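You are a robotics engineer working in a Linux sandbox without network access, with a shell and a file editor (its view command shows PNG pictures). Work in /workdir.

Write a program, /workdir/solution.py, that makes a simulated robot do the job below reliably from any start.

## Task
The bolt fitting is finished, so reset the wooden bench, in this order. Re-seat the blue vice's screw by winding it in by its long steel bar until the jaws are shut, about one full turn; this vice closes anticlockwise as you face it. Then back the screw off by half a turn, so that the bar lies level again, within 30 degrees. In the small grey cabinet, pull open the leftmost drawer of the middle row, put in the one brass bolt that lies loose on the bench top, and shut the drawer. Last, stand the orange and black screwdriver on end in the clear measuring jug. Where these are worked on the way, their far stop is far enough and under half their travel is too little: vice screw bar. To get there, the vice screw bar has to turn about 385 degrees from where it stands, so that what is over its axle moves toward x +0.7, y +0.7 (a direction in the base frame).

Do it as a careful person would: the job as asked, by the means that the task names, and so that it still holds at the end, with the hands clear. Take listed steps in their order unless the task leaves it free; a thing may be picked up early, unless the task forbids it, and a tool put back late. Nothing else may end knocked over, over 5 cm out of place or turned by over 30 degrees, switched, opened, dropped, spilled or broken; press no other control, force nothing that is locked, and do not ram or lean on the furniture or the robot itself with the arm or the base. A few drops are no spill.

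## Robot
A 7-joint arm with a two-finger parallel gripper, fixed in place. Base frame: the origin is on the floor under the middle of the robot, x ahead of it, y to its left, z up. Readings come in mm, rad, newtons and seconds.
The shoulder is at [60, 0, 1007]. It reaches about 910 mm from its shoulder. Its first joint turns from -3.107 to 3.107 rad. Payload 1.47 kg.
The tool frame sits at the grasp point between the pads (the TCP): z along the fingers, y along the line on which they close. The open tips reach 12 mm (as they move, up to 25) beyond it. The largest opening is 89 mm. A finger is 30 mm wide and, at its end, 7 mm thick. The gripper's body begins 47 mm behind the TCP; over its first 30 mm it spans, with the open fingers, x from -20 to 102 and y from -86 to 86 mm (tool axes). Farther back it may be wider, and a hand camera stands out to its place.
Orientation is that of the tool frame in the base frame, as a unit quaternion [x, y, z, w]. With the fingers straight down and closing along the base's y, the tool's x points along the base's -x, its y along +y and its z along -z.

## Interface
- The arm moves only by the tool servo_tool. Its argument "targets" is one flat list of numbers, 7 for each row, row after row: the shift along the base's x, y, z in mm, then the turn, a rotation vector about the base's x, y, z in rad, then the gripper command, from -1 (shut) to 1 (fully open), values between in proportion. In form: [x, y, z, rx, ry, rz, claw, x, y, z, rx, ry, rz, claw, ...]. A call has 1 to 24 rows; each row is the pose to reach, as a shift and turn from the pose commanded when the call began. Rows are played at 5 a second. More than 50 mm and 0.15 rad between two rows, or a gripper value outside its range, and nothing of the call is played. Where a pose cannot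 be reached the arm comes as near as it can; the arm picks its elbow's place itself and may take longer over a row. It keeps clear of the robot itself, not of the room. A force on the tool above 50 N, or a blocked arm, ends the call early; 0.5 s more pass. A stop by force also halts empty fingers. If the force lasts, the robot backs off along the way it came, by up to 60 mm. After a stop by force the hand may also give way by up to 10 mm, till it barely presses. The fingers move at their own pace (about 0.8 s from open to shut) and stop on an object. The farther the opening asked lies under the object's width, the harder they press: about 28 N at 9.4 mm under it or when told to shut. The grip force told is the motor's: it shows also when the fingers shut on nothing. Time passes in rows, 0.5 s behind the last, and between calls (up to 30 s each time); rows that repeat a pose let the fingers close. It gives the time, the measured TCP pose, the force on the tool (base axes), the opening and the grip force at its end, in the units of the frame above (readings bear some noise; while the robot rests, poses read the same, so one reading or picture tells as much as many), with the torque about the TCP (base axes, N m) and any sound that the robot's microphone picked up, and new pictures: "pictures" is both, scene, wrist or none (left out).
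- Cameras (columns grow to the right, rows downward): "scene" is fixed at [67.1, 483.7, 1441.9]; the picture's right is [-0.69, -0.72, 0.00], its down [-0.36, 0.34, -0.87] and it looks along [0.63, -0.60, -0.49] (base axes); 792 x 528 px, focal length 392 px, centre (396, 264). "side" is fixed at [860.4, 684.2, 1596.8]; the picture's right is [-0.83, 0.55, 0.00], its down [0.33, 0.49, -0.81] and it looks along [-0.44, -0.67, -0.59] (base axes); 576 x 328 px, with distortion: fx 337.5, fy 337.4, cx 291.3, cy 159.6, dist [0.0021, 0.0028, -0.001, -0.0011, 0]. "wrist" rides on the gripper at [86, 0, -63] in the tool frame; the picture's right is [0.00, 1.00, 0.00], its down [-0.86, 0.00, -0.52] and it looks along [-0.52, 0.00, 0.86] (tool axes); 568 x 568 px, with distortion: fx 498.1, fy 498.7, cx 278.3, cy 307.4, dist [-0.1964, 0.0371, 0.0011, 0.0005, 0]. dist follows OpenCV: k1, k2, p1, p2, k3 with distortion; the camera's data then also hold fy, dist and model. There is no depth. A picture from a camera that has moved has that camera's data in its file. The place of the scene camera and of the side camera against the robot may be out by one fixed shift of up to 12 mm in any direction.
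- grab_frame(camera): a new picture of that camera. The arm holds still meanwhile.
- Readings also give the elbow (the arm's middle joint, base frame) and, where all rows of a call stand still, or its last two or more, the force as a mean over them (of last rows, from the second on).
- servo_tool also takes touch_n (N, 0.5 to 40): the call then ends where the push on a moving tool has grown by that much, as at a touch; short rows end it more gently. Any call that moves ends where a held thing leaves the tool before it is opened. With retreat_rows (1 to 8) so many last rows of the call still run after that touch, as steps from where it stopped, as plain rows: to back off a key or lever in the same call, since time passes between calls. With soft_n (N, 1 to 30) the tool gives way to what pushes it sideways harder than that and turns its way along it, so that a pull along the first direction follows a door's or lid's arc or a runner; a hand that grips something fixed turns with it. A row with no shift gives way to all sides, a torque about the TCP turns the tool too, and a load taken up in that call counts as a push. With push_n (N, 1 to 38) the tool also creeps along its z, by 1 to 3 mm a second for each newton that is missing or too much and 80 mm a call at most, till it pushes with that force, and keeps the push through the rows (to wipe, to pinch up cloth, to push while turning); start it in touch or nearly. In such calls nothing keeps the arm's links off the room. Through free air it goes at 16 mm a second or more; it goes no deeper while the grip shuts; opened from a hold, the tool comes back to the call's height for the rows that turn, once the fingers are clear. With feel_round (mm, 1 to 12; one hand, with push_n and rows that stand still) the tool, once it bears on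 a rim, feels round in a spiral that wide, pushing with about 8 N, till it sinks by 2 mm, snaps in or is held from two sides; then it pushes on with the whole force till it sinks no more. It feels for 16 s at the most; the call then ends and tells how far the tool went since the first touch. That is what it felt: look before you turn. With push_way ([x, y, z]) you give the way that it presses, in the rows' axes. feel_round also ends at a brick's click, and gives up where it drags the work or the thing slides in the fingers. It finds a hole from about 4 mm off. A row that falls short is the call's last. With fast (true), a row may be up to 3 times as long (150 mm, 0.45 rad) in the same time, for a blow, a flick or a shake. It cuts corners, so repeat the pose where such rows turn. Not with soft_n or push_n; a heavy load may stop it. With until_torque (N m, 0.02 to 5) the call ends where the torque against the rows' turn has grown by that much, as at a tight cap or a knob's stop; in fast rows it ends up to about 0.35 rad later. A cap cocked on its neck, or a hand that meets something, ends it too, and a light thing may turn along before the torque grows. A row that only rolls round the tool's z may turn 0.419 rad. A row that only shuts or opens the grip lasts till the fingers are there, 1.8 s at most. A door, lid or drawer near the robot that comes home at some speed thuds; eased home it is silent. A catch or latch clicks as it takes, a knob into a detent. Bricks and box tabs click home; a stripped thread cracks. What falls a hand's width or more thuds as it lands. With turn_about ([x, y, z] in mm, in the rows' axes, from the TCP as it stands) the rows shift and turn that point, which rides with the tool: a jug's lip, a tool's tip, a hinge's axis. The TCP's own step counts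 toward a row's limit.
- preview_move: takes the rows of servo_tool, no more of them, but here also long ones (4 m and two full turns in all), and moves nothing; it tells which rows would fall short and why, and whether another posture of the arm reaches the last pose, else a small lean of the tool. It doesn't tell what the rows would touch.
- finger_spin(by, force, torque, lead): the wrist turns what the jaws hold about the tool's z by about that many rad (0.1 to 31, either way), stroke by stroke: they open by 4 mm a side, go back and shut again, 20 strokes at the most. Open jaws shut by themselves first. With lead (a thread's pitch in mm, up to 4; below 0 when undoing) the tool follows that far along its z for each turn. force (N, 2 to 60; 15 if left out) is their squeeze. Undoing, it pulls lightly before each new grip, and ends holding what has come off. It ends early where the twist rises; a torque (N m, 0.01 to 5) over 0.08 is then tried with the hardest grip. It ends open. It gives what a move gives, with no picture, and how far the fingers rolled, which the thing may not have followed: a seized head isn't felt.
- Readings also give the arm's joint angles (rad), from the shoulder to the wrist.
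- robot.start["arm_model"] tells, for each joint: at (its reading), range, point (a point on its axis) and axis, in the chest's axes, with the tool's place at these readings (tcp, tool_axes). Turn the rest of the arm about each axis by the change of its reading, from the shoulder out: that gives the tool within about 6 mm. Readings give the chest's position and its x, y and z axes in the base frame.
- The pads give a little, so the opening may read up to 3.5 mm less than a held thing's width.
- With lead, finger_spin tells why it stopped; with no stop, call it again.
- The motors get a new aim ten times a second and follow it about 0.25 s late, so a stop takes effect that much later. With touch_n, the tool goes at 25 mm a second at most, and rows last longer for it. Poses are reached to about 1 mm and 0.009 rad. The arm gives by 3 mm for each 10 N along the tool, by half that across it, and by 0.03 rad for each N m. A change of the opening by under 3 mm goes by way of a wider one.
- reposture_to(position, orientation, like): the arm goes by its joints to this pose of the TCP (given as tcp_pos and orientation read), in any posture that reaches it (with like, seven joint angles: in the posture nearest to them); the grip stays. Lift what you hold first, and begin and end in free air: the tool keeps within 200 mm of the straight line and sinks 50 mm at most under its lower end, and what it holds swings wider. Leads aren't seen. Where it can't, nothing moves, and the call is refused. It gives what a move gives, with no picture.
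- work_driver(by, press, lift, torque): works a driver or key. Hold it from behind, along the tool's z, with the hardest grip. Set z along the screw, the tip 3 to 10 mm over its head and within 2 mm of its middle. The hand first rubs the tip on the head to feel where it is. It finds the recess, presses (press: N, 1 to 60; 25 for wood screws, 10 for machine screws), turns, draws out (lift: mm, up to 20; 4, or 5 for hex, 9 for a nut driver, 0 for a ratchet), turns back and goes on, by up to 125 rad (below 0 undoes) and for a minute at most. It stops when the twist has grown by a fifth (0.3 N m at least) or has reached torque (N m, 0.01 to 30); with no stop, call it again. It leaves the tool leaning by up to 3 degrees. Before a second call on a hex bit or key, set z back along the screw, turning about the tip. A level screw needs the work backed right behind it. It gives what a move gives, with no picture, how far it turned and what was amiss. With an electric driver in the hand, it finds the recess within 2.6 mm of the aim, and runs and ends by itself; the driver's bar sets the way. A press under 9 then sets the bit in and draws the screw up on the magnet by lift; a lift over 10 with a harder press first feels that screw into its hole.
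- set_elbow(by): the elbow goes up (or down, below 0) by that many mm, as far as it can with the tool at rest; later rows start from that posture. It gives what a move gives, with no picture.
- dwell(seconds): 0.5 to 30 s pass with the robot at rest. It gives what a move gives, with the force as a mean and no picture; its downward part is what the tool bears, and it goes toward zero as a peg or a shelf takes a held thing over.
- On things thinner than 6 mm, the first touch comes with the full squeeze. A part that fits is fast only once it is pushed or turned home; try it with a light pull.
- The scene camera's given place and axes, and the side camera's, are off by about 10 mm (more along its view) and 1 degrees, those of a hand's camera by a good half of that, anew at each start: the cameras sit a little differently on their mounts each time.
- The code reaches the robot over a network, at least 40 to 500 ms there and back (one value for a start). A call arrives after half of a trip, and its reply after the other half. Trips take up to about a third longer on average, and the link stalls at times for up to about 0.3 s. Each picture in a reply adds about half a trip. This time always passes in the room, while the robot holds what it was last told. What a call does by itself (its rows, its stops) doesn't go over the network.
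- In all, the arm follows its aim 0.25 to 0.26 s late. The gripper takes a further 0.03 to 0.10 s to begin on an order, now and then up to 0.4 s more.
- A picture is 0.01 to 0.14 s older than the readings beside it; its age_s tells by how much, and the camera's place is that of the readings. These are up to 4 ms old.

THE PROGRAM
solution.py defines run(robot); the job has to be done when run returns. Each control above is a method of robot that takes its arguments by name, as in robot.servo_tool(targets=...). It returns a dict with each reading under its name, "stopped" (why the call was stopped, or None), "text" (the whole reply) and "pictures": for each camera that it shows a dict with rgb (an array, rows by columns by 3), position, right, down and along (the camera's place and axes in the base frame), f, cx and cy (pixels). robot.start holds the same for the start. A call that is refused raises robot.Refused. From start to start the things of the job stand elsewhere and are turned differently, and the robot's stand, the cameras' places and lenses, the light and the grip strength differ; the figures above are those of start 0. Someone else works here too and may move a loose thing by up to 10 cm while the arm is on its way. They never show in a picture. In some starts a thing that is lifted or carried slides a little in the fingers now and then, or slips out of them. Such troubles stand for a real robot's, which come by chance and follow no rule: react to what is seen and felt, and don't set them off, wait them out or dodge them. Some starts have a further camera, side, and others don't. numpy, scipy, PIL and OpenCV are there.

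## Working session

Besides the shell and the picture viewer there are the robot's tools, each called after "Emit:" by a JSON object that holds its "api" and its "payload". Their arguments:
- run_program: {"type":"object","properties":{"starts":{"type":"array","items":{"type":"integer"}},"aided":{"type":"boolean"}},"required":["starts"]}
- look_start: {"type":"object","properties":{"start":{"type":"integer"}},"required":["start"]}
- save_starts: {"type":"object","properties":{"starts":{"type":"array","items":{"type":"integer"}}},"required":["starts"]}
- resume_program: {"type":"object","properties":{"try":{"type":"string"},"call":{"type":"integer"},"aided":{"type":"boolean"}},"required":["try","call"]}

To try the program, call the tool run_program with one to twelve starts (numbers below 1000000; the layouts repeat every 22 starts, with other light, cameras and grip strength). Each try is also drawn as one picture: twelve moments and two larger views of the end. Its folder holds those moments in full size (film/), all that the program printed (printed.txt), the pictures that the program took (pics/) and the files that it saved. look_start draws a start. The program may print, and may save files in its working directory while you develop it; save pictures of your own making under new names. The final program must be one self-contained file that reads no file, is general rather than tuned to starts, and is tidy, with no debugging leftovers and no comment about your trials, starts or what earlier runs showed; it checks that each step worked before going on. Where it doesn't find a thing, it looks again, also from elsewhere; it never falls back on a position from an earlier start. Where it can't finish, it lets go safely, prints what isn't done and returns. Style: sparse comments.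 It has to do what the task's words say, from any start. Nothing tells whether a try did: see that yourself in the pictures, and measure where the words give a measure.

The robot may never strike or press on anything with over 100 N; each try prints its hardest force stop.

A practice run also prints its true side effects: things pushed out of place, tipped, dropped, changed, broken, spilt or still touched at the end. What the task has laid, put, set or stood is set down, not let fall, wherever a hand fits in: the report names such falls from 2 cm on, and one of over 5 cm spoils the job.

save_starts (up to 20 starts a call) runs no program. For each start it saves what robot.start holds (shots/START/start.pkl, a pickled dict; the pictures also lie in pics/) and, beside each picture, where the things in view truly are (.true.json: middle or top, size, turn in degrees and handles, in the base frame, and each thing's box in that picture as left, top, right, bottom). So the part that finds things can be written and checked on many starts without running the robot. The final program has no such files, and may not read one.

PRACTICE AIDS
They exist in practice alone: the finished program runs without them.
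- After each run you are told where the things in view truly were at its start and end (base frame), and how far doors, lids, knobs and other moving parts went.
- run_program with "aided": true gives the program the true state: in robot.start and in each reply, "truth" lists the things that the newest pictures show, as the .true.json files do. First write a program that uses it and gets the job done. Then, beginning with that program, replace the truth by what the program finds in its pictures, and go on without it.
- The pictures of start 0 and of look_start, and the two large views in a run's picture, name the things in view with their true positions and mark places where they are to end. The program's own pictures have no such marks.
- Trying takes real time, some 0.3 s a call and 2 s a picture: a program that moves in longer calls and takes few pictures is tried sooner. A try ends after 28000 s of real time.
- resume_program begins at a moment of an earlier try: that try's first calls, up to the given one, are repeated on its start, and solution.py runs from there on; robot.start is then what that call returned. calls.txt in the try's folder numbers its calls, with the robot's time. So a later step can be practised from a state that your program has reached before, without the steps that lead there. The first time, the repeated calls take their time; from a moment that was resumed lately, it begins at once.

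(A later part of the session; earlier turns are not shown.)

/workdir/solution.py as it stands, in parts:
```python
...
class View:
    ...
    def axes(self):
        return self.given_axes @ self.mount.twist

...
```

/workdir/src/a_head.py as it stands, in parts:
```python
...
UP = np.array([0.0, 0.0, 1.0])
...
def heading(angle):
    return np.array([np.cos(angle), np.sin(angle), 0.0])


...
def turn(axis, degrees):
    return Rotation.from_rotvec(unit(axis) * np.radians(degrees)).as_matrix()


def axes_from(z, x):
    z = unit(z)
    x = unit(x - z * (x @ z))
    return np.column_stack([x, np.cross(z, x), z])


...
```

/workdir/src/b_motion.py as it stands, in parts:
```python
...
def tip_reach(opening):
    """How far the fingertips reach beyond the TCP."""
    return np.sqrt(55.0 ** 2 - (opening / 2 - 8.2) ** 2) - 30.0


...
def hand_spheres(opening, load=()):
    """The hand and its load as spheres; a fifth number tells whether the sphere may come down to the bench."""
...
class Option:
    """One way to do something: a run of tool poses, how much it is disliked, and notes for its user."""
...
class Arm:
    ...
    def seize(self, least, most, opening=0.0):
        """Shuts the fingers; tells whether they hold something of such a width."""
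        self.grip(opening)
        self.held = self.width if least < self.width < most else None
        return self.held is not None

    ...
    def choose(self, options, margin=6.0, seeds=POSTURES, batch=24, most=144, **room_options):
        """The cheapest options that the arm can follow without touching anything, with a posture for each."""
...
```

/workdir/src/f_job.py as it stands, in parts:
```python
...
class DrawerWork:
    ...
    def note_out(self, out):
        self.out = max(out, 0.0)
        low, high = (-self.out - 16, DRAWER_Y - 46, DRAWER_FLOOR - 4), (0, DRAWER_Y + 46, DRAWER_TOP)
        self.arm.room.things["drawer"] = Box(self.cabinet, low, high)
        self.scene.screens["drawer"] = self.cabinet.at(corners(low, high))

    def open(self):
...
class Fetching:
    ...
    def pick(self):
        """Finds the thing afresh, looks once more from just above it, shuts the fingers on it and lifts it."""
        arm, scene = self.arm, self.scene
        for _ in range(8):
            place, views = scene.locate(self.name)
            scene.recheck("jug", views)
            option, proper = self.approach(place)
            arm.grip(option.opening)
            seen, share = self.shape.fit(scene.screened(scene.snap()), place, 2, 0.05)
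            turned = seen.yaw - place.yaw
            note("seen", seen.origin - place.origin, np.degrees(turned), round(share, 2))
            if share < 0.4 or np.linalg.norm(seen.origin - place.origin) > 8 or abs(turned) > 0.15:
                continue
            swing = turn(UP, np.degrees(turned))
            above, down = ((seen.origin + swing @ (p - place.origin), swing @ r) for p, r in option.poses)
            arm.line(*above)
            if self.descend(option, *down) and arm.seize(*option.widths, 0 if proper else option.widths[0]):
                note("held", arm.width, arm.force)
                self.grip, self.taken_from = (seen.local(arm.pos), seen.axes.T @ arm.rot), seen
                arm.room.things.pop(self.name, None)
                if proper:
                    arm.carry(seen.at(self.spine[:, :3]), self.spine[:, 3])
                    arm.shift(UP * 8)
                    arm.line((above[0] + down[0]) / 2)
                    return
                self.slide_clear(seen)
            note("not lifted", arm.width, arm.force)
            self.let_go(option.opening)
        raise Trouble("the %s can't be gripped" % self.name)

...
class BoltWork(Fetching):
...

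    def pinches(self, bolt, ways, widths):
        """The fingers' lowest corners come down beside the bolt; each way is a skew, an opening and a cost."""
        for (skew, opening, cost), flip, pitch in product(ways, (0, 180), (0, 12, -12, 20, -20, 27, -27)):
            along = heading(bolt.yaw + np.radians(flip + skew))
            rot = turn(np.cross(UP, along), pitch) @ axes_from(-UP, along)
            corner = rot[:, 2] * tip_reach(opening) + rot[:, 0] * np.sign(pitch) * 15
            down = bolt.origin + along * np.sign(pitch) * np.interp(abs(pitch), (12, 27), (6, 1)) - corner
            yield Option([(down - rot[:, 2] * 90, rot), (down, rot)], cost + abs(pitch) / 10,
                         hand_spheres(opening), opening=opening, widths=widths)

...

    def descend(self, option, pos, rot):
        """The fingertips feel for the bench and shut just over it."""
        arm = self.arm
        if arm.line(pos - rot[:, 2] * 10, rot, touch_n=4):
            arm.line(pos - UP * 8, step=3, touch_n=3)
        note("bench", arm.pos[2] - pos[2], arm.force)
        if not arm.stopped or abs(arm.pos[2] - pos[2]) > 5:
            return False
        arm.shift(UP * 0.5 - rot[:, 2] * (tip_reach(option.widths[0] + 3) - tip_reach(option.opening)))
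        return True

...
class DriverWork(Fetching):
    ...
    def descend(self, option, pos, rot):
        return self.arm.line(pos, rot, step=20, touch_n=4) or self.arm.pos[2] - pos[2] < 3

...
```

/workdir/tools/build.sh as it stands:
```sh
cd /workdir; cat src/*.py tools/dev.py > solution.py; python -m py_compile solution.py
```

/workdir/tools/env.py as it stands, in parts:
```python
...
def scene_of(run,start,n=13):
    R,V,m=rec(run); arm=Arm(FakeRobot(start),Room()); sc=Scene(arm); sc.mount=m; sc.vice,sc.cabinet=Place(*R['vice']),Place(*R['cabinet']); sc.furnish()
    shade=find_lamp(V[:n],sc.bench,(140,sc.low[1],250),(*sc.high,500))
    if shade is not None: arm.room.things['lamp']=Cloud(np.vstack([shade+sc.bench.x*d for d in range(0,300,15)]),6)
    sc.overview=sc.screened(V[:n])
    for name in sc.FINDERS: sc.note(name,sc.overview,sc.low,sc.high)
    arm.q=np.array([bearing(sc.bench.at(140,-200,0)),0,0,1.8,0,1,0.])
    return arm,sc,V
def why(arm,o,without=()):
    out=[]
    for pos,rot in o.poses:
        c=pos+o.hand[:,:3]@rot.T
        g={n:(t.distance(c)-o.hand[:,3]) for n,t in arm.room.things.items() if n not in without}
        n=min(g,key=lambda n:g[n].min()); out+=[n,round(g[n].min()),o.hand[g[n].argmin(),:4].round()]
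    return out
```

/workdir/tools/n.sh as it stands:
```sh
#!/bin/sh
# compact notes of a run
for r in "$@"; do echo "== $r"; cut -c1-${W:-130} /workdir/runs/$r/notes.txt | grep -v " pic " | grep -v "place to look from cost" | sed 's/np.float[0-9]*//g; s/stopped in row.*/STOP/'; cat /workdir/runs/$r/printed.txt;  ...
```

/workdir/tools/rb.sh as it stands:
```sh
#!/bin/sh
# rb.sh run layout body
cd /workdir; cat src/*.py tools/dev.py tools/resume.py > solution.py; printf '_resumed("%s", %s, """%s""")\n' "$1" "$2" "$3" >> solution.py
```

Emit:
{"api": "resume_program", "payload": {"try": "015_start50", "call": 59}}

```text
start 50: the program ran to its end; ended at 241 s after 58 calls; force stops 0; side effects: none; picture: runs/016_start50/film.png
truly, at the start (base frame, mm): vice screw bar middle [673.0, 303.0, 886.0], turned to 385.0 degrees (shut 0.0, open 200.0); middle left small parts cabinet drawer middle [777.0, -330.0, 977.0], slid to 0.0 (shut 0.0, open 125.0); brass bolt middle [668.0, -3.0, 844.0], turned -45.0 degrees; middle left small parts cabinet drawer inside top [778.0, -331.0, 949.0], turned -135.0 degrees; cross screwdriver middle [499.0, -103.0, 855.0], turned 102.0 degrees; measuring jug middle [744.0, 38.0, 912.0], turned -46.0 degrees; orange oilstone middle [289.0, -331.0, 859.0], turned -41.0 degrees; top third small parts cabinet drawer middle [640.0, -468.0, 1074.0], slid to 0.0 (shut 0.0, open 125.0); blank brass plaque middle [458.0, -359.0, 841.0], turned -37.0 degrees; top second small parts cabinet drawer middle [708.0, -399.0, 1074.0], slid to 0.0 (shut 0.0, open 125.0); top right small parts cabinet drawer middle [571.0, -536.0, 1074.0], slid to 0.0 (shut 0.0, open 125.0)
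truly, at the end (base frame, mm): vice screw bar middle [675.0, 301.0, 886.0], turned to 183.3 degrees (shut 0.0, open 200.0); middle left small parts cabinet drawer middle [693.0, -247.0, 977.0], slid to 118.6 (shut 0.0, open 125.0); brass bolt middle [664.0, -215.0, 953.0], turned 135.0 degrees; middle left small parts cabinet drawer inside top [694.0, -247.0, 949.0], turned -135.0 degrees; cross screwdriver middle [499.0, -103.0, 855.0], turned 102.0 degrees; measuring jug middle [744.0, 38.0, 912.0], turned -46.0 degrees; brass bolt middle [677.0, -254.0, 953.0], turned -47.0 degrees; brass bolt middle [697.0, -234.0, 953.0], turned -47.0 degrees; top left small parts cabinet drawer middle [777.0, -330.0, 1074.0], slid to 0.0 (shut 0.0, open 125.0); top second small parts cabinet drawer middle [708.0, -399.0, 1074.0], slid to 0.0 (shut 0.0, open 125.0); top third small parts cabinet drawer middle [640.0, -468.0, 1074.0], slid to 0.0 (shut 0.0, open 125.0); middle second small parts cabinet drawer middle [708.0, -399.0, 977.0], slid to 0.0 (shut 0.0, open 125.0); brass bolt middle [714.0, -388.0, 953.0], turned -47.0 degrees; middle third small parts cabinet drawer middle [640.0, -468.0, 977.0], slid to 0.0 (shut 0.0, open 125.0); bottom left small parts cabinet drawer middle [777.0, -330.0, 880.0], slid to 0.0 (shut 0.0, open 125.0); brass bolt middle [625.0, -476.0, 953.0], turned -47.0 degrees
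truly, parts that move: vice screw bar turns from 0 (shut) to 200 (open) degrees: 385 at the start, -0 to 385 on the way, 183.3 at the end; middle left small parts cabinet drawer slides from 0 (shut) to 125 (open) mm: 0 at the start, 0 to 121.8 on the way, 118.6 at the end; top third small parts cabinet drawer slides from 0 (shut) to 125 (open) mm: 0 at the start, 0 to 0 on the way, 0 at the end; top second small parts cabinet drawer slides from 0 (shut) to 125 (open) mm: 0 at the start, 0 to 0 on the way, 0 at the end; top right small parts cabinet drawer slides from 0 (shut) to 125 (open) mm: 0 at the start, 0 to 0 on the way, 0 at the end; top left small parts cabinet drawer slides from 0 (shut) to 125 (open) mm: 0 at the start, 0 to 0 on the way, 0 at the end; vice jaw slides from 0 (shut) to 80 (open) mm: 6.4 at the start, -0 to 6.4 on the way, 3.1 at the end; middle second small parts cabinet drawer slides from 0 (shut) to 125 (open) mm: 0 at the start, 0 to 0 on the way, 0 at the end
Done: the bench is reset.
```

```bash
cd /workdir; tools/n.sh 016_start50 | tail -n +5 | grep -v "find jug"
```

```text
155/154 find bolt [668.5  -3.  841. ] -44.6 ((1.0), (0.7))
156/156 reach the bolt no clear way to the bolt
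160/158 reach the bolt cost 2.7 3.9 gap 10.2 [-0.1  0.2 -0.1  1.9  0.6  0.8  1.8]
161/161 seen [ 0.8 -0.2  0. ] 2.7 0.8
167/166 bench -0.4 [ 0.4 -0.1  1.1]
169/168 not lifted 44.9 [ 0.4 -0.2  3.8]
175/174 find bolt [672.2  -0.  841. ] -43.6 ((1.0), (0.69))
176/176 reach the bolt no clear way to the bolt
180/179 reach the bolt cost 2.7 4.2 gap 5.5 [-0.2  0.2 -0.   1.9  0.6  0.8  1.8]
181/181 seen [ 0.5 -0.3  0. ] 2.8 0.8
188/186 bench -0.3 [-0.1 -0.6  0.6]
189/188 held 49.1 [-0.3  0.1 -0.1]
189/188 slide 1.8 5.2 [-95.3 -55.    0. ]
197/197 not lifted 49.1 [0.1 0.1 0.6]
203/206 find bolt [578.3 -56.1 841. ] 1.6 ((1.0), (0.68))
207/209 reach the bolt cost 0.0 0.9 gap 12.0 [-0.2  0.2  0.1  1.9 -0.   1.1 -0.1]
209/213 seen [-0.  0.  0.] 0.2 0.7
215/218 bench -0.5 [ 0.  -0.8 -0.4]
217/220 held 5.9 [-0.3  0.6 -1. ]
225/230 reach the open drawer cost 0.7 1.0 gap 41.4 [-0.4  0.5  0.2  1.1 -0.2  1.4 -2.6]
230/239 over floor 25.4 [-0.3  0.   0.1]
241/250 brass 562.0 770.0
241/250 end (array([683.3, 292.7, 841. ]), -0.782408058022783) (array([ 623.1, -380.8,  841. ]), -0.7840865817409941)
Done: the bench is reset.
```

```bash
cd /workdir; python - <<'E'
p='src/f_job.py'; s=open(p).read()
old=s[s.index('    def pinches('):s.index('    def descend(self, option, pos, rot):\n        """The fingertips')]
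new='''    def pinches(self, bolt, skew, pitch, offset, opening, widths, cost):
        """The fingers' lowest corners come down beside the bolt, offset from its middle; a negative pitch raises the camera."""
        for flip in (0, 180):
            along = heading(bolt.yaw + np.radians(flip + skew))
            rot = turn(np.cross(UP, along), pitch) @ axes_from(-UP, along)
            down = bolt.origin + np.sign(pitch) * (along * offset - rot[:, 0] * 15) - rot[:, 2] * tip_reach(opening)
            yield Option([(down - rot[:, 2] * 90, rot), (down, rot)], cost, hand_spheres(opening), opening=opening, widths=widths)

    def grips(self, bolt):
        for skew, pitch in product((0, 18, -18), (0, 12, -12, 22, -22)):
            yield from self.pinches(bolt, skew, pitch, 4, 26 + abs(skew) / 3, (3, 12), abs(skew) / 12 + abs(pitch) / 10)

    def holds(self, bolt):
        """Slanting in along the bolt, or else lightly from end to end."""
        for skew, pitch, offset in product((0, 15, -15, 30, -30), (-35, -45, -55, -62), (3, 12)):
            yield from self.pinches(bolt, skew, pitch, offset, 20 + abs(skew) / 4, (3, 12), abs(skew) / 25 + (offset - pitch) / 25)
        for pitch in (0, 12, -12, 20, -20, 27, -27):
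            yield from self.pinches(bolt, 90, pitch, 0, 66.0, (46, 55), 2.5 + abs(pitch) / 8)

'''
s=s.replace(old,new)
s=s.replace("arm.seize(*option.widths, 0 if proper else option.widths[0])","arm.seize(*option.widths, option.widths[0] if option.widths[0] > 40 else 0)")
open(p,'w').write(s)
E
python /tmp/t9.py 6 ; cat > /tmp/t16.py <<'E'
exec(open('/workdir/tools/env.py').read())
arm,sc,V=scene_of('015_start50',6); D=DrawerWork(arm,sc); D.note_out(120); W=BoltWork(arm,sc,D); P=sc.loose['bolt']
for o in arm.choose(W.holds(P),3,without=('bolt',),clutter=12)[:5]: print(round(o.cost,2),round(o.total,1),round(o.gap),sc.vice.axes.T@o.poses[1][1][:,2],o.q,why(arm,o)[3:])
E
python /tmp/t16.py; tools/rb.sh 015_start50 6 "drawer.note_out(122); drawer.home=0.4; bolt.stow(); drawer.shut(); driver.stand()"
```

```text
6 bolt NONE hold 2.3/3.9 g6 slide 1.3/2.6 g6 [-78. -78.] 0 0.0/1.1 g12 screwdriver 0.0/0.7 g19 jug 0.8/2.0 g13 2.1
2.32 3.9 7 [ 0.82  0.01 -0.57] [ 0.35  0.18  0.    2.19 -1.37  0.85  2.15] ['jug', 7, array([ 92.,   0., -73.,  21.])]
2.68 4.1 10 [ 0.82  0.01 -0.57] [ 0.37  0.17  0.    2.21 -1.36  0.87  2.16] ['jug', 10, array([ 92.,   0., -73.,  21.])]
2.6 4.3 6 [ 0.88  0.01 -0.47] [ 0.41  0.22  0.    2.22 -1.51  0.96  2.32] ['jug', 9, array([  8., -17.,   7.,   7.])]
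2.92 4.4 10 [ 0.79  0.22 -0.57] [ 0.51  0.37  0.    2.21  1.49 -0.78 -0.71] ['jug', 10, array([  8., -19.,   7.,   7.])]
3.28 4.5 13 [ 0.79  0.22 -0.57] [ 0.53  0.35  0.    2.23  1.5  -0.79 -0.69] ['jug', 13, array([ 10., -16.,  20.,   5.])]
```

Emit:
{"api": "resume_program", "payload": {"try": "015_start50", "call": 59}}

```text
start 50: the program ran to its end; ended at 309 s after 88 calls; force stops 0; side effects: none; picture: runs/017_start50/film.png
truly, at the start (base frame, mm): vice screw bar middle [673.0, 303.0, 886.0], turned to 385.0 degrees (shut 0.0, open 200.0); middle left small parts cabinet drawer middle [777.0, -330.0, 977.0], slid to 0.0 (shut 0.0, open 125.0); brass bolt middle [668.0, -3.0, 844.0], turned -45.0 degrees; middle left small parts cabinet drawer inside top [778.0, -331.0, 949.0], turned -135.0 degrees; cross screwdriver middle [499.0, -103.0, 855.0], turned 102.0 degrees; measuring jug middle [744.0, 38.0, 912.0], turned -46.0 degrees; orange oilstone middle [289.0, -331.0, 859.0], turned -41.0 degrees; top third small parts cabinet drawer middle [640.0, -468.0, 1074.0], slid to 0.0 (shut 0.0, open 125.0); blank brass plaque middle [458.0, -359.0, 841.0], turned -37.0 degrees; top second small parts cabinet drawer middle [708.0, -399.0, 1074.0], slid to 0.0 (shut 0.0, open 125.0); top right small parts cabinet drawer middle [571.0, -536.0, 1074.0], slid to 0.0 (shut 0.0, open 125.0)
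truly, at the end (base frame, mm): vice screw bar middle [675.0, 301.0, 886.0], turned to 183.3 degrees (shut 0.0, open 200.0); middle left small parts cabinet drawer middle [777.0, -330.0, 977.0], slid to -0.0 (shut 0.0, open 125.0); brass bolt middle [750.0, -298.0, 953.0], turned 133.0 degrees; cross screwdriver middle [702.0, 79.0, 943.0], turned -42.0 degrees; measuring jug middle [744.0, 38.0, 912.0], turned -46.0 degrees; blank brass plaque middle [458.0, -359.0, 841.0], turned -37.0 degrees; top left small parts cabinet drawer middle [777.0, -330.0, 1074.0], slid to 0.0 (shut 0.0, open 125.0); top second small parts cabinet drawer middle [708.0, -399.0, 1074.0], slid to 0.0 (shut 0.0, open 125.0); orange oilstone middle [289.0, -331.0, 859.0], turned -41.0 degrees; middle second small parts cabinet drawer middle [708.0, -399.0, 977.0], slid to 0.0 (shut 0.0, open 125.0); top third small parts cabinet drawer middle [640.0, -468.0, 1074.0], slid to 0.0 (shut 0.0, open 125.0); middle third small parts cabinet drawer middle [640.0, -468.0, 977.0], slid to 0.0 (shut 0.0, open 125.0)
truly, parts that move: vice screw bar turns from 0 (shut) to 200 (open) degrees: 385 at the start, 183.3 to 385 on the way, 183.3 at the end; middle left small parts cabinet drawer slides from 0 (shut) to 125 (open) mm: 0 at the start, 0 to 121.8 on the way, -0 at the end; top third small parts cabinet drawer slides from 0 (shut) to 125 (open) mm: 0 at the start, 0 to 0 on the way, 0 at the end; top second small parts cabinet drawer slides from 0 (shut) to 125 (open) mm: 0 at the start, 0 to 0 on the way, 0 at the end; top right small parts cabinet drawer slides from 0 (shut) to 125 (open) mm: 0 at the start, 0 to 0 on the way, 0 at the end; top left small parts cabinet drawer slides from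 0 (shut) to 125 (open) mm: 0 at the start, 0 to 0 on the way, 0 at the end; middle second small parts cabinet drawer slides from 0 (shut) to 125 (open) mm: 0 at the start, 0 to 0 on the way, 0 at the end; bottom left small parts cabinet drawer slides from 0 (shut) to 125 (open) mm: 0 at the start, 0 to 0 on the way, 0 at the end
Done: the bench is reset.
```

```bash
cd /workdir; tools/n.sh 017_start50 | tail -n +5 | grep -v "find jug \["; sh tools/build.sh
```

```text
155/19 find bolt [668.6  -3.3 841. ] -44.5 ((1.0), (0.72))
157/20 reach the bolt no clear way to the bolt
160/23 reach the bolt cost 2.3 4.1 gap 5.5 [ 0.4  0.2 -0.   2.2 -1.4  0.9  2.2]
161/26 seen [ 0.4 -0.1  0. ] -0.4 0.7
168/32 bench -0.6 [ 0.4 -0.5 -0.4]
170/35 held 4.9 [-0.9  0.2  0.1]
170/35 slide 1.3 6.3 [-110.    0.    0.]
177/44 not lifted 4.9 [0.5 0.1 0.5]
183/52 find bolt [560.6  -0.5 841. ] -43.4 ((1.0), (0.66))
186/55 reach the bolt cost 0.0 1.0 gap 12.0 [ 0.1  0.1 -0.1  1.9  0.   1.1  0.7]
187/58 seen [ 0.8 -0.3  0. ] 0.5 0.6
194/64 bench -0.7 [-0.3  0.8  1.3]
196/66 held 6.0 [ 0.5  0.  -0.2]
204/78 reach the open drawer cost 0.7 1.2 gap 41.4 [-0.4  0.5  0.1  1.1 -0.1  1.4 -2.6]
209/87 over floor 25.3 [ 0.6 -1.   0.9]
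221/99 brass 564.0 794.0
226/103 reach the drawer cost 0.0 1.7 gap 5.1 [ 0.1  0.4  0.   2.3  1.1 -1.1 -0.4]
234/111 face 1.3 [-1.5  0.2 -0.5] STOP
244/124 find screwdriver [ 498.2 -102.4  841. ] 102.6 ((1.35), (0.78))
251/131 reach the screwdriver cost 0.0 1.1 gap 19.2 [-0.5  0.2 -0.   1.8  0.2  1.3  0.8]
252/133 seen [1.1 2.9 0. ] -1.7 0.5
258/139 held 33.5 [ 0.  -0.7  0.1]
266/151 reach the jug cost 0.8 2.2 gap 13.6 [ 0.8 -0.2  0.   2.5 -2.   1.5  2.4]
266/153 find jug None None [(0.04), (0.01), (0.12), np.fl
277/170 reach the jug cost 0.8 2.2 gap 13.6 [ 0.8 -0.2  0.   2.5 -2.   1.5  2.4]
277/172 find jug None None [(0.04), (0.13), (-0.0), np.fl
296/200 floor -3.9 [ 0.1 -0.3 -0.2] STOP
308/213 stands [-58.4   0.  192.5]
308/213 end (array([683.3, 292.7, 841. ]), -0.782408058022783) (array([ 623.1, -380.8,  841. ]), -0.7840865817409941)
Done: the bench is reset.
```

Emit:
{"api": "run_program", "payload": {"starts": [74,80,67,53,64,61]}}

```text
start 74: the program ran to its end; ended at 372 s after 147 calls; force stops 0; side effects: none; picture: runs/018_start74/film.png
truly, at the start (base frame, mm): vice screw bar middle [567.0, 268.0, 886.0], turned to 385.0 degrees (shut 0.0, open 200.0); middle left small parts cabinet drawer middle [671.0, -366.0, 977.0], slid to 0.0 (shut 0.0, open 125.0); brass bolt middle [562.0, -38.0, 844.0], turned -45.0 degrees; middle left small parts cabinet drawer inside top [672.0, -367.0, 949.0], turned -135.0 degrees; cross screwdriver middle [506.0, -267.0, 855.0], turned 150.0 degrees; measuring jug middle [689.0, -109.0, 912.0], turned -45.0 degrees
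truly, at the end (base frame, mm): vice screw bar middle [569.0, 266.0, 886.0], turned to 180.5 degrees (shut 0.0, open 200.0); middle left small parts cabinet drawer middle [671.0, -366.0, 977.0], slid to -0.0 (shut 0.0, open 125.0); brass bolt middle [638.0, -335.0, 953.0], turned -45.0 degrees; middle left small parts cabinet drawer inside top [672.0, -367.0, 949.0], turned -135.0 degrees; cross screwdriver middle [684.0, -93.0, 930.0], turned -169.0 degrees; measuring jug middle [685.0, -108.0, 912.0], turned -45.0 degrees; top second small parts cabinet drawer middle [602.0, -434.0, 1074.0], slid to 0.0 (shut 0.0, open 125.0); top left small parts cabinet drawer middle [671.0, -366.0, 1074.0], slid to 0.0 (shut 0.0, open 125.0); top third small parts cabinet drawer middle [534.0, -503.0, 1074.0], slid to 0.0 (shut 0.0, open 125.0); middle second small parts cabinet drawer middle [602.0, -434.0, 977.0], slid to 0.0 (shut 0.0, open 125.0); middle third small parts cabinet drawer middle [534.0, -503.0, 977.0], slid to 0.0 (shut 0.0, open 125.0); blank brass plaque middle [352.0, -394.0, 841.0], turned -37.0 degrees; top right small parts cabinet drawer middle [465.0, -572.0, 1074.0], slid to 0.0 (shut 0.0, open 125.0); bottom second small parts cabinet drawer middle [602.0, -434.0, 880.0], slid to 0.0 (shut 0.0, open 125.0); bottom left small parts cabinet drawer middle [671.0, -366.0, 880.0], slid to 0.0 (shut 0.0, open 125.0); middle right small parts cabinet drawer middle [465.0, -572.0, 977.0], slid to 0.0 (shut 0.0, open 125.0)
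truly, parts that move: vice screw bar turns from 0 (shut) to 200 (open) degrees: 385 at the start, -0 to 385 on the way, 180.5 at the end; middle left small parts cabinet drawer slides from 0 (shut) to 125 (open) mm: 0 at the start, 0 to 123.7 on the way, -0 at the end; top right small parts cabinet drawer slides from 0 (shut) to 125 (open) mm: 0 at the start, 0 to 0 on the way, 0 at the end; top third small parts cabinet drawer slides from 0 (shut) to 125 (open) mm: 0 at the start, 0 to 0 on the way, 0 at the end; middle right small parts cabinet drawer slides from 0 (shut) to 125 (open) mm: 0 at the start, 0 to 0 on the way, 0 at the end; top second small parts cabinet drawer slides from 0 (shut) to 125 (open) mm: 0 at the start, 0 to 0 on the way, 0 at the end; middle third small parts cabinet drawer slides from 0 (shut) to 125 (open) mm: 0 at the start, 0 to 0 on the way, 0 at the end; top left small parts cabinet drawer slides from 0 (shut) to 125 (open) mm: 0 at the start, 0 to 0 on the way, 0 at the end
Done: the bench is reset.

start 80: the program ran to its end; ended at 324 s after 151 calls; force stops 0; side effects: none; picture: runs/018_start80/film.png
truly, at the start (base frame, mm): vice screw bar middle [567.0, 339.0, 886.0], turned to 385.0 degrees (shut 0.0, open 200.0); middle left small parts cabinet drawer middle [671.0, -295.0, 977.0], slid to 0.0 (shut 0.0, open 125.0); brass bolt middle [562.0, 33.0, 844.0], turned -45.0 degrees; cross screwdriver middle [613.0, -112.0, 855.0], turned 132.0 degrees; measuring jug middle [689.0, -38.0, 912.0], turned -45.0 degrees; top second small parts cabinet drawer middle [602.0, -364.0, 1074.0], slid to 0.0 (shut 0.0, open 125.0); top third small parts cabinet drawer middle [534.0, -432.0, 1074.0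], slid to 0.0 (shut 0.0, open 125.0); top left small parts cabinet drawer middle [671.0, -295.0, 1074.0], slid to 0.0 (shut 0.0, open 125.0); top right small parts cabinet drawer middle [465.0, -501.0, 1074.0], slid to 0.0 (shut 0.0, open 125.0); middle second small parts cabinet drawer middle [602.0, -364.0, 977.0], slid to 0.0 (shut 0.0, open 125.0); middle third small parts cabinet drawer middle [534.0, -432.0, 977.0], slid to 0.0 (shut 0.0, open 125.0); brass bolt middle [539.0, -421.0, 953.0], turned -47.0 degrees; brass bolt middle [608.0, -352.0, 953.0], turned -47.0 degrees; brass bolt middle [519.0, -441.0, 953.0], turned -47.0 degrees; blank brass plaque middle [352.0, -324.0, 841.0], turned -37.0 degrees; middle right small parts cabinet drawer middle [465.0, -501.0, 977.0], slid to 0.0 (shut 0.0, open 125.0)
truly, at the end (base frame, mm): vice screw bar middle [569.0, 336.0, 886.0], turned to 182.1 degrees (shut 0.0, open 200.0); middle left small parts cabinet drawer middle [671.0, -295.0, 977.0], slid to -0.0 (shut 0.0, open 125.0); brass bolt middle [638.0, -264.0, 953.0], turned -45.0 degrees; middle left small parts cabinet drawer inside top [672.0, -296.0, 949.0], turned -135.0 degrees; cross screwdriver middle [646.0, 2.0, 943.0], turned -46.0 degrees; measuring jug middle [689.0, -38.0, 912.0], turned -45.0 degrees; top second small parts cabinet drawer middle [602.0, -364.0, 1074.0], slid to 0.0 (shut 0.0, open 125.0); top left small parts cabinet drawer middle [671.0, -295.0, 1074.0], slid to 0.0 (shut 0.0, open 125.0); top third small parts cabinet drawer middle [534.0, -432.0, 1074.0], slid to 0.0 (shut 0.0, open 125.0); middle second small parts cabinet drawer middle [602.0, -364.0, 977.0], slid to 0.0 (shut 0.0, open 125.0); middle third small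 parts cabinet drawer middle [534.0, -432.0, 977.0], slid to 0.0 (shut 0.0, open 125.0); top right small parts cabinet drawer middle [465.0, -501.0, 1074.0], slid to 0.0 (shut 0.0, open 125.0); blank brass plaque middle [352.0, -324.0, 841.0], turned -37.0 degrees; bottom second small parts cabinet drawer middle [602.0, -364.0, 880.0], slid to 0.0 (shut 0.0, open 125.0); bottom left small parts cabinet drawer middle [671.0, -295.0, 880.0], slid to 0.0 (shut 0.0, open 125.0); middle right small parts cabinet drawer middle [465.0, -501.0, 977.0], slid to 0.0 (shut 0.0, open 125.0)
truly, parts that move: vice screw bar turns from 0 (shut) to 200 (open) degrees: 385 at the start, -0 to 385 on the way, 182.1 at the end; middle left small parts cabinet drawer slides from 0 (shut) to 125 (open) mm: 0 at the start, 0 to 120.3 on the way, -0 at the end; top second small parts cabinet drawer slides from 0 (shut) to 125 (open) mm: 0 at the start, 0 to 0 on the way, 0 at the end; top third small parts cabinet drawer slides from 0 (shut) to 125 (open) mm: 0 at the start, 0 to 0 on the way, 0 at the end; top left small parts cabinet drawer slides from 0 (shut) to 125 (open) mm: 0 at the start, 0 to 0 on the way, 0 at the end; top right small parts cabinet drawer slides from 0 (shut) to 125 (open) mm: 0 at the start, 0 to 0 on the way, 0 at the end; middle second small parts cabinet drawer slides from 0 (shut) to 125 (open) mm: 0 at the start, 0 to 0 on the way, 0 at the end; middle third small parts cabinet drawer slides from 0 (shut) to 125 (open) mm: 0 at the start, 0 to 0 on the way, 0 at the end
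Done: the bench is reset.

start 67: the program ran to its end; ended at 317 s after 152 calls; force stops 0; side effects: none; picture: runs/018_start67/film.png
truly, at the start (base frame, mm): vice screw bar middle [311.0, 240.0, 886.0], turned to 385.0 degrees (shut 0.0, open 200.0); middle left small parts cabinet drawer middle [833.0, -134.0, 977.0], slid to 0.0 (shut 0.0, open 125.0); brass bolt middle [524.0, 20.0, 844.0], turned 0.0 degrees; middle left small parts cabinet drawer inside top [834.0, -134.0, 949.0], turned -90.0 degrees; cross screwdriver middle [441.0, -143.0, 855.0], turned -70.0 degrees; measuring jug middle [797.0, -7.0, 914.0], turned 179.0 degrees; vice jaw middle [386.0, 240.0, 910.0], slid to 6.4 (shut 0.0, open 80.0)
truly, at the end (base frame, mm): vice screw bar middle [315.0, 240.0, 886.0], turned to 170.9 degrees (shut 0.0, open 200.0); middle left small parts cabinet drawer middle [833.0, -134.0, 977.0], slid to -0.0 (shut 0.0, open 125.0); brass bolt middle [797.0, -131.0, 953.0], turned 179.0 degrees; middle left small parts cabinet drawer inside top [835.0, -134.0, 949.0], turned -90.0 degrees; cross screwdriver middle [831.0, 79.0, 946.0], turned -177.0 degrees; measuring jug middle [776.0, 82.0, 912.0], turned 177.0 degrees; top left small parts cabinet drawer middle [833.0, -134.0, 1074.0], slid to 0.0 (shut 0.0, open 125.0); brass bolt middle [829.0, -123.0, 953.0], turned -2.0 degrees; top second small parts cabinet drawer middle [833.0, -231.0, 1074.0], slid to 0.0 (shut 0.0, open 125.0); brass bolt middle [829.0, -151.0, 953.0], turned -2.0 degrees; middle second small parts cabinet drawer middle [833.0, -231.0, 977.0], slid to 0.0 (shut 0.0, open 125.0); brass bolt middle [829.0, -220.0, 953.0], turned -2.0 degrees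; bottom left small parts cabinet drawer middle [833.0, -134.0, 880.0], slid to 0.0 (shut 0.0, open 125.0); vice jaw middle [390.0, 240.0, 910.0], slid to 2.8 (shut 0.0, open 80.0); blank brass plaque middle [834.0, -134.0, 853.0], turned 0.0 degrees; top third small parts cabinet drawer middle [833.0, -328.0, 1074.0], slid to 0.0 (shut 0.0, open 125.0)
truly, parts that move: vice screw bar turns from 0 (shut) to 200 (open) degrees: 385 at the start, -0 to 385 on the way, 170.9 at the end; middle left small parts cabinet drawer slides from 0 (shut) to 125 (open) mm: 0 at the start, 0 to 120.5 on the way, -0 at the end; vice jaw slides from 0 (shut) to 80 (open) mm: 6.4 at the start, -0 to 6.4 on the way, 2.8 at the end; top left small parts cabinet drawer slides from 0 (shut) to 125 (open) mm: 0 at the start, 0 to 0 on the way, 0 at the end; top second small parts cabinet drawer slides from 0 (shut) to 125 (open) mm: 0 at the start, 0 to 0 on the way, 0 at the end; top third small parts cabinet drawer slides from 0 (shut) to 125 (open) mm: 0 at the start, 0 to 0 on the way, 0 at the end; middle second small parts cabinet drawer slides from 0 (shut) to 125 (open) mm: 0 at the start, 0 to 0 on the way, 0 at the end; middle third small parts cabinet drawer slides from 0 (shut) to 125 (open) mm: 0 at the start, 0 to 0 on the way, 0 at the end
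Done: the bench is reset.

start 53: the program ran to its end; ended at 206 s after 98 calls; force stops 0; side effects: none; picture: runs/018_start53/film.png
truly, at the start (base frame, mm): vice screw bar middle [637.0, 268.0, 886.0], turned to 385.0 degrees (shut 0.0, open 200.0); middle left small parts cabinet drawer middle [742.0, -366.0, 977.0], slid to 0.0 (shut 0.0, open 125.0); brass bolt middle [632.0, -38.0, 844.0], turned -45.0 degrees; middle left small parts cabinet drawer inside top [743.0, -367.0, 949.0], turned -135.0 degrees; cross screwdriver middle [557.0, -333.0, 855.0], turned -137.0 degrees; measuring jug middle [760.0, -109.0, 912.0], turned -45.0 degrees
truly, at the end (base frame, mm): vice screw bar middle [640.0, 266.0, 886.0], turned to 183.9 degrees (shut 0.0, open 200.0); middle left small parts cabinet drawer middle [657.0, -281.0, 977.0], slid to 120.2 (shut 0.0, open 125.0); brass bolt middle [631.0, -37.0, 844.0], turned -47.0 degrees; middle left small parts cabinet drawer inside top [658.0, -282.0, 949.0], turned -135.0 degrees; cross screwdriver middle [557.0, -333.0, 855.0], turned -137.0 degrees; measuring jug middle [760.0, -109.0, 912.0], turned -45.0 degrees; brass bolt middle [662.0, -270.0, 953.0], turned -47.0 degrees
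truly, parts that move: vice screw bar turns from 0 (shut) to 200 (open) degrees: 385 at the start, -0 to 385 on the way, 183.9 at the end; middle left small parts cabinet drawer slides from 0 (shut) to 125 (open) mm: 0 at the start, 0 to 120.2 on the way, 120.2 at the end; top left small parts cabinet drawer slides from 0 (shut) to 125 (open) mm: 0 at the start, 0 to 0 on the way, 0 at the end; top second small parts cabinet drawer slides from 0 (shut) to 125 (open) mm: 0 at the start, 0 to 0 on the way, 0 at the end; top third small parts cabinet drawer slides from 0 (shut) to 125 (open) mm: 0 at the start, 0 to 0 on the way, 0 at the end; top right small parts cabinet drawer slides from 0 (shut) to 125 (open) mm: 0 at the start, 0 to 0 on the way, 0 at the end; middle right small parts cabinet drawer slides from 0 (shut) to 125 (open) mm: 0 at the start, 0 to 0 on the way, 0 at the end; middle third small parts cabinet drawer slides from 0 (shut) to 125 (open) mm: 0 at the start, 0 to 0 on the way, 0 at the end
Stopped: the fingers don't get down into the drawer. Not done: putting the bolt in; shutting the drawer; standing the screwdriver in the jug.

start 64: the program ran to its end; ended at 302 s after 147 calls; force stops 0; side effects: none; picture: runs/018_start64/film.png
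truly, at the start (base frame, mm): vice screw bar middle [161.0, 690.0, 886.0], turned to 385.0 degrees (shut 0.0, open 200.0); middle left small parts cabinet drawer middle [683.0, 316.0, 977.0], slid to 0.0 (shut 0.0, open 125.0); brass bolt middle [374.0, 470.0, 844.0], turned 0.0 degrees; cross screwdriver middle [342.0, 329.0, 855.0], turned 46.0 degrees; measuring jug middle [515.0, 510.0, 912.0], turned 0.0 degrees
truly, at the end (base frame, mm): vice screw bar middle [165.0, 690.0, 886.0], turned to 182.2 degrees (shut 0.0, open 200.0); middle left small parts cabinet drawer middle [683.0, 316.0, 977.0], slid to -0.0 (shut 0.0, open 125.0); brass bolt middle [639.0, 317.0, 953.0], turned 3.0 degrees; cross screwdriver middle [456.0, 509.0, 943.0], turned 8.0 degrees; measuring jug middle [515.0, 510.0, 912.0], turned 0.0 degrees; top second small parts cabinet drawer middle [683.0, 219.0, 1074.0], slid to 0.0 (shut 0.0, open 125.0); top left small parts cabinet drawer middle [683.0, 316.0, 1074.0], slid to 0.0 (shut 0.0, open 125.0); top third small parts cabinet drawer middle [683.0, 122.0, 1074.0], slid to 0.0 (shut 0.0, open 125.0); middle second small parts cabinet drawer middle [683.0, 219.0, 977.0], slid to 0.0 (shut 0.0, open 125.0); brass bolt middle [679.0, 327.0, 953.0], turned -2.0 degrees; blank brass plaque middle [478.0, 70.0, 841.0], turned 8.0 degrees; middle third small parts cabinet drawer middle [683.0, 122.0, 977.0], slid to 0.0 (shut 0.0, open 125.0); top right small parts cabinet drawer middle [683.0, 25.0, 1074.0], slid to 0.0 (shut 0.0, open 125.0); bottom second small parts cabinet drawer middle [683.0, 219.0, 880.0], slid to 0.0 (shut 0.0, open 125.0); bottom left small parts cabinet drawer middle [683.0, 316.0, 880.0], slid to 0.0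 (shut 0.0, open 125.0); middle right small parts cabinet drawer middle [683.0, 25.0, 977.0], slid to 0.0 (shut 0.0, open 125.0)
truly, parts that move: vice screw bar turns from 0 (shut) to 200 (open) degrees: 385 at the start, -0 to 385 on the way, 182.2 at the end; middle left small parts cabinet drawer slides from 0 (shut) to 125 (open) mm: 0 at the start, 0 to 119.3 on the way, -0 at the end; top left small parts cabinet drawer slides from 0 (shut) to 125 (open) mm: 0 at the start, 0 to 0 on the way, 0 at the end; top second small parts cabinet drawer slides from 0 (shut) to 125 (open) mm: 0 at the start, 0 to 0 on the way, 0 at the end; top third small parts cabinet drawer slides from 0 (shut) to 125 (open) mm: 0 at the start, 0 to 0 on the way, 0 at the end; top right small parts cabinet drawer slides from 0 (shut) to 125 (open) mm: 0 at the start, 0 to 0 on the way, 0 at the end; middle third small parts cabinet drawer slides from 0 (shut) to 125 (open) mm: 0 at the start, 0 to 0 on the way, 0 at the end; middle right small parts cabinet drawer slides from 0 (shut) to 125 (open) mm: 0 at the start, 0 to 0 on the way, 0 at the end
Done: the bench is reset.

start 61: the program did not end by itself; ended at 63 s after 33 calls; force stops 0; side effects: none; picture: runs/018_start61/film.png
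truly, at the start (base frame, mm): vice screw bar middle [640.0, -162.0, 886.0], turned to 385.0 degrees (shut 0.0, open 200.0); middle left small parts cabinet drawer middle [265.0, -683.0, 977.0], slid to 0.0 (shut 0.0, open 125.0); brass bolt middle [420.0, -374.0, 844.0], turned -90.0 degrees; cross screwdriver middle [152.0, -323.0, 855.0], turned -136.0 degrees; measuring jug middle [460.0, -515.0, 912.0], turned -90.0 degrees; top third small parts cabinet drawer middle [71.0, -683.0, 1074.0], slid to 0.0 (shut 0.0, open 125.0); top right small parts cabinet drawer middle [-26.0, -683.0, 1074.0], slid to 0.0 (shut 0.0, open 125.0); orange oilstone middle [-80.0, -338.0, 859.0], turned -86.0 degrees; top second small parts cabinet drawer middle [168.0, -683.0, 1074.0], slid to 0.0 (shut 0.0, open 125.0); blank brass plaque middle [20.0, -478.0, 841.0], turned -82.0 degrees
truly, at the end (base frame, mm): vice screw bar middle [640.0, -162.0, 886.0], turned to 385.0 degrees (shut 0.0, open 200.0); middle left small parts cabinet drawer middle [265.0, -683.0, 977.0], slid to 0.0 (shut 0.0, open 125.0); brass bolt middle [420.0, -374.0, 844.0], turned -90.0 degrees; cross screwdriver middle [152.0, -323.0, 855.0], turned -136.0 degrees; measuring jug middle [460.0, -515.0, 912.0], turned -90.0 degrees; vice jaw middle [640.0, -236.0, 910.0], slid to 6.4 (shut 0.0, open 80.0)
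truly, parts that move: vice screw bar turns from 0 (shut) to 200 (open) degrees: 385 at the start, 385 to 385 on the way, 385 at the end; middle left small parts cabinet drawer slides from 0 (shut) to 125 (open) mm: 0 at the start, 0 to 0 on the way, 0 at the end; top third small parts cabinet drawer slides from 0 (shut) to 125 (open) mm: 0 at the start, 0 to 0 on the way, 0 at the end; top right small parts cabinet drawer slides from 0 (shut) to 125 (open) mm: 0 at the start, 0 to 0 on the way, 0 at the end; top second small parts cabinet drawer slides from 0 (shut) to 125 (open) mm: 0 at the start, 0 to 0 on the way, 0 at the end; top left small parts cabinet drawer slides from 0 (shut) to 125 (open) mm: 0 at the start, 0 to 0 on the way, 0 at the end; vice jaw slides from 0 (shut) to 80 (open) mm: 6.4 at the start, 6.4 to 6.4 on the way, 6.4 at the end
solution.py:957: RuntimeWarning: invalid value encountered in scalar divide
  find_lamp.debug = x, votes.max(), best / score(x, visible), shade(x)
```

```bash
cd /workdir; tools/n.sh 018_start61 | tail -12; tail -3 runs/018_start61/calls.txt; tools/n.sh 018_start53 | tail -8;  tools/n.sh 018_start74 | tail -14; tools/n.sh 018_start67 | tail -16; for s in 80 64; do tools/n.sh 018_start$s | grep -E "floor|stands|jug None|refused|seen"; done
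```

```text
== 018_start61
35/70 find jug None None [(0.05), (0.09), (0.0), np.flo
solution.py:957: RuntimeWarning: invalid value encountered in scalar divide
  find_lamp.debug = x, votes.max(), best / score(x, visible), shade(x)
31 60.4 s reposture_to
32 63.1 s reposture_to
33 63.2 s grab_frame
170/234 seen [-0.2  0.1  0. ] -0.2 0.8
176/240 bench -1.7 [-0.3 -0.2  1.4]
178/242 held 4.9 [ 0.8 -0.2  0.4]
185/252 reach the open drawer cost 0.7 1.2 gap 38.2 [-1.   0.5  0.9  1.2 -0.5  1.5 -2.5]
188/259 over floor 78.7 [0.1 0.1 0. ]
194/266 reach where the bolt lay cost 0.0 1.1 gap 12.4 [ 0.   0.2  0.   2.  -0.4  0.7 -2. ]
206/281 end (array([648.4, 256.9, 841.9]), -0.7840433558095218) (array([ 587.3, -416.6,  841.9]), -0.7845753293664862)
Stopped: the fingers don't get down into the drawer. Not done: putting the bolt in; shutting the drawer; standing the screwdriver in the jug.
288/362 find screwdriver [ 394.1 -201.4  840.9] 149.6 ((1.26), (0.82))
288/362 find jug None None [(-0.0), (0.3), (0.09), np.flo
298/370 reach the screwdriver cost 0.6 1.5 gap 18.8 [-0.5  0.1 -0.   1.9 -0.   1.2 -0. ]
299/372 seen [-1.5 -0.2  0. ] 0.2 0.5
308/380 held 34.1 [-0.6  0.2  2. ]
317/393 reach the jug cost 0.8 2.4 gap 13.6 [-1.  -0.2 -0.   2.6  2.   1.7 -2.4]
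317/395 find jug None None [(0.1), (0.09), (0.1), np.floa
324/407 find jug [678.2 -98.9 840.9] 315.5 [(1.6)]
331/417 reach the jug cost 0.8 2.4 gap 13.6 [-1.  -0.2 -0.   2.6  2.   1.7 -2.4]
331/419 find jug None None [(0.1), (0.1), (0.1), 
350/450 floor 3.0 [ 0.2  0.6 -0.1] STOP
371/473 stands [ 22.  44. 175.]
371/473 end (array([577.2, 256.5, 840.9]), -0.7830448328569023) (array([ 516. , -417.2,  840.9]), -0.7851651873666068)
Done: the bench is reset.
241/329 find jug [791.7  80.7 840.6] 176.8 [(1.13), (1.14), (1.14), np.fl
246/335 find screwdriver [ 441.  -144.1  840.6] 289.3 ((1.42), (0.81))
246/335 find jug None None [(0.07), (0.1), (0.0), np.floa
253/342 reach the screwdriver cost 0.0 0.9 gap 19.2 [-0.  -0.5 -0.   2.5 -0.2  1.  -1.8]
254/344 seen [1.4 0.3 0. ] 1.5 0.7
262/350 held 33.4 [0.1 0.4 0.3]
271/362 reach the jug cost 2.1 3.5 gap 13.6 [-0.4 -0.  -0.1  2.3  2.1  1.5 -2.4]
271/364 find jug None None [(0.18), (0.18), (0.18), np.fl
276/373 find jug None None [(0.85), (0.85), (0.85), np.fl
279/379 find jug [791.1  80.7 840.6] 180.9 [(0.59), (0.99), (0.99), np.fl
283/385 reach the jug cost 2.1 3.4 gap 13.6 [-0.4 -0.  -0.1  2.3  2.1  1.5 -2.4]
283/387 find jug None None [(0.2), (0.2), (0.19), np.floa
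299/411 floor -1.0 [ 0.3 -0.3  0.6] STOP
316/432 stands [-58.6   1.8 195.9]
316/432 end (array([327.6, 240.2, 840.6]), -0.00014445692073279562) (array([ 760.6, -279.3,  840.6]), -0.00030402466872897103)
Done: the bench is reset.
45/71 refused
165/233 seen [-0.3  0.1  0. ] -0.2 0.7
187/262 over floor 25.8 [ 0.4 -0.4  0.5]
227/306 seen [1.1 0.5 0. ] -0.8 0.4
256/344 seen [0.7 1.8 0. ] -1.6 0.5
272/364 find jug None None [(0.08), (0.08), (0.08), np.fl
285/386 find jug None None [(0.0), (0.0), (0.0), 
304/414 floor -2.6 [0.7 0.8 0. ] STOP
324/437 stands [-60.3  -0.  192.7]
151/206 seen [-2.3  1.7  0. ] 0.1 0.7
179/237 seen [-2.1  1.3  0. ] -0.7 0.7
199/262 over floor 22.6 [0.5 0.4 1.2]
244/308 seen [-2.9  0.2  0. ] 0.1 0.7
259/326 find jug None None [(0.15), (0.15), (0.15), np.fl
271/345 find jug None None [(0.16), (0.16), (0.16), np.fl
290/371 floor -0.7 [0.3 0.5 0.9] STOP
302/386 stands [-61.4  -1.4 194.3]
```

```bash
cd /workdir; ls runs/018_start61 runs/018_start61/pics | tr '\n' ' ' | cut -c1-500; echo; for s in 74 80; do grep -B1 -E "seen|jug None" runs/018_start$s/notes.txt | grep pic | tr '\n' ' '; echo; done; python - <<'E'
import cv2,glob,numpy as np
f=sorted(glob.glob('/workdir/runs/018_start61/pics/*wrist.png'))
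ims=[cv2.resize(cv2.imread(x),(228,228),interpolation=cv2.INTER_AREA) for x in f]
while len(ims)%7: ims.append(ims[0]*0)
cv2.imwrite('/workdir/view/b.png',np.vstack([np.hstack(ims[k:k+7]) for k in range(0,len(ims),7)]))
E
```

```text
runs/018_start61: calls.txt film film.png notes.txt pics printed.txt solution.py  runs/018_start61/pics: 000_scene.json 000_scene.png 000_side.json 000_side.png 000_wrist.json 000_wrist.png 002_wrist.json 002_wrist.png 005_wrist.json 005_wrist.png 011_wrist.json 011_wrist.png 013_wrist.json 013_wrist.png 016_wrist.json 016_wrist.png 018_wrist.json 018_wrist.png 022_wrist.json 022_wrist.png 024_wrist.json 024_wrist.png 027_wrist.json 027_wrist.png 029_wrist.json 029_wrist.png 033_wrist.json 033_w

185/249 pic 17 262/333 pic 21 299/372 pic 23 317/395 pic 24 331/419 pic 26 
165/233 pic 17 227/305 pic 21 256/343 pic 23 272/363 pic 24 285/386 pic 26 
```

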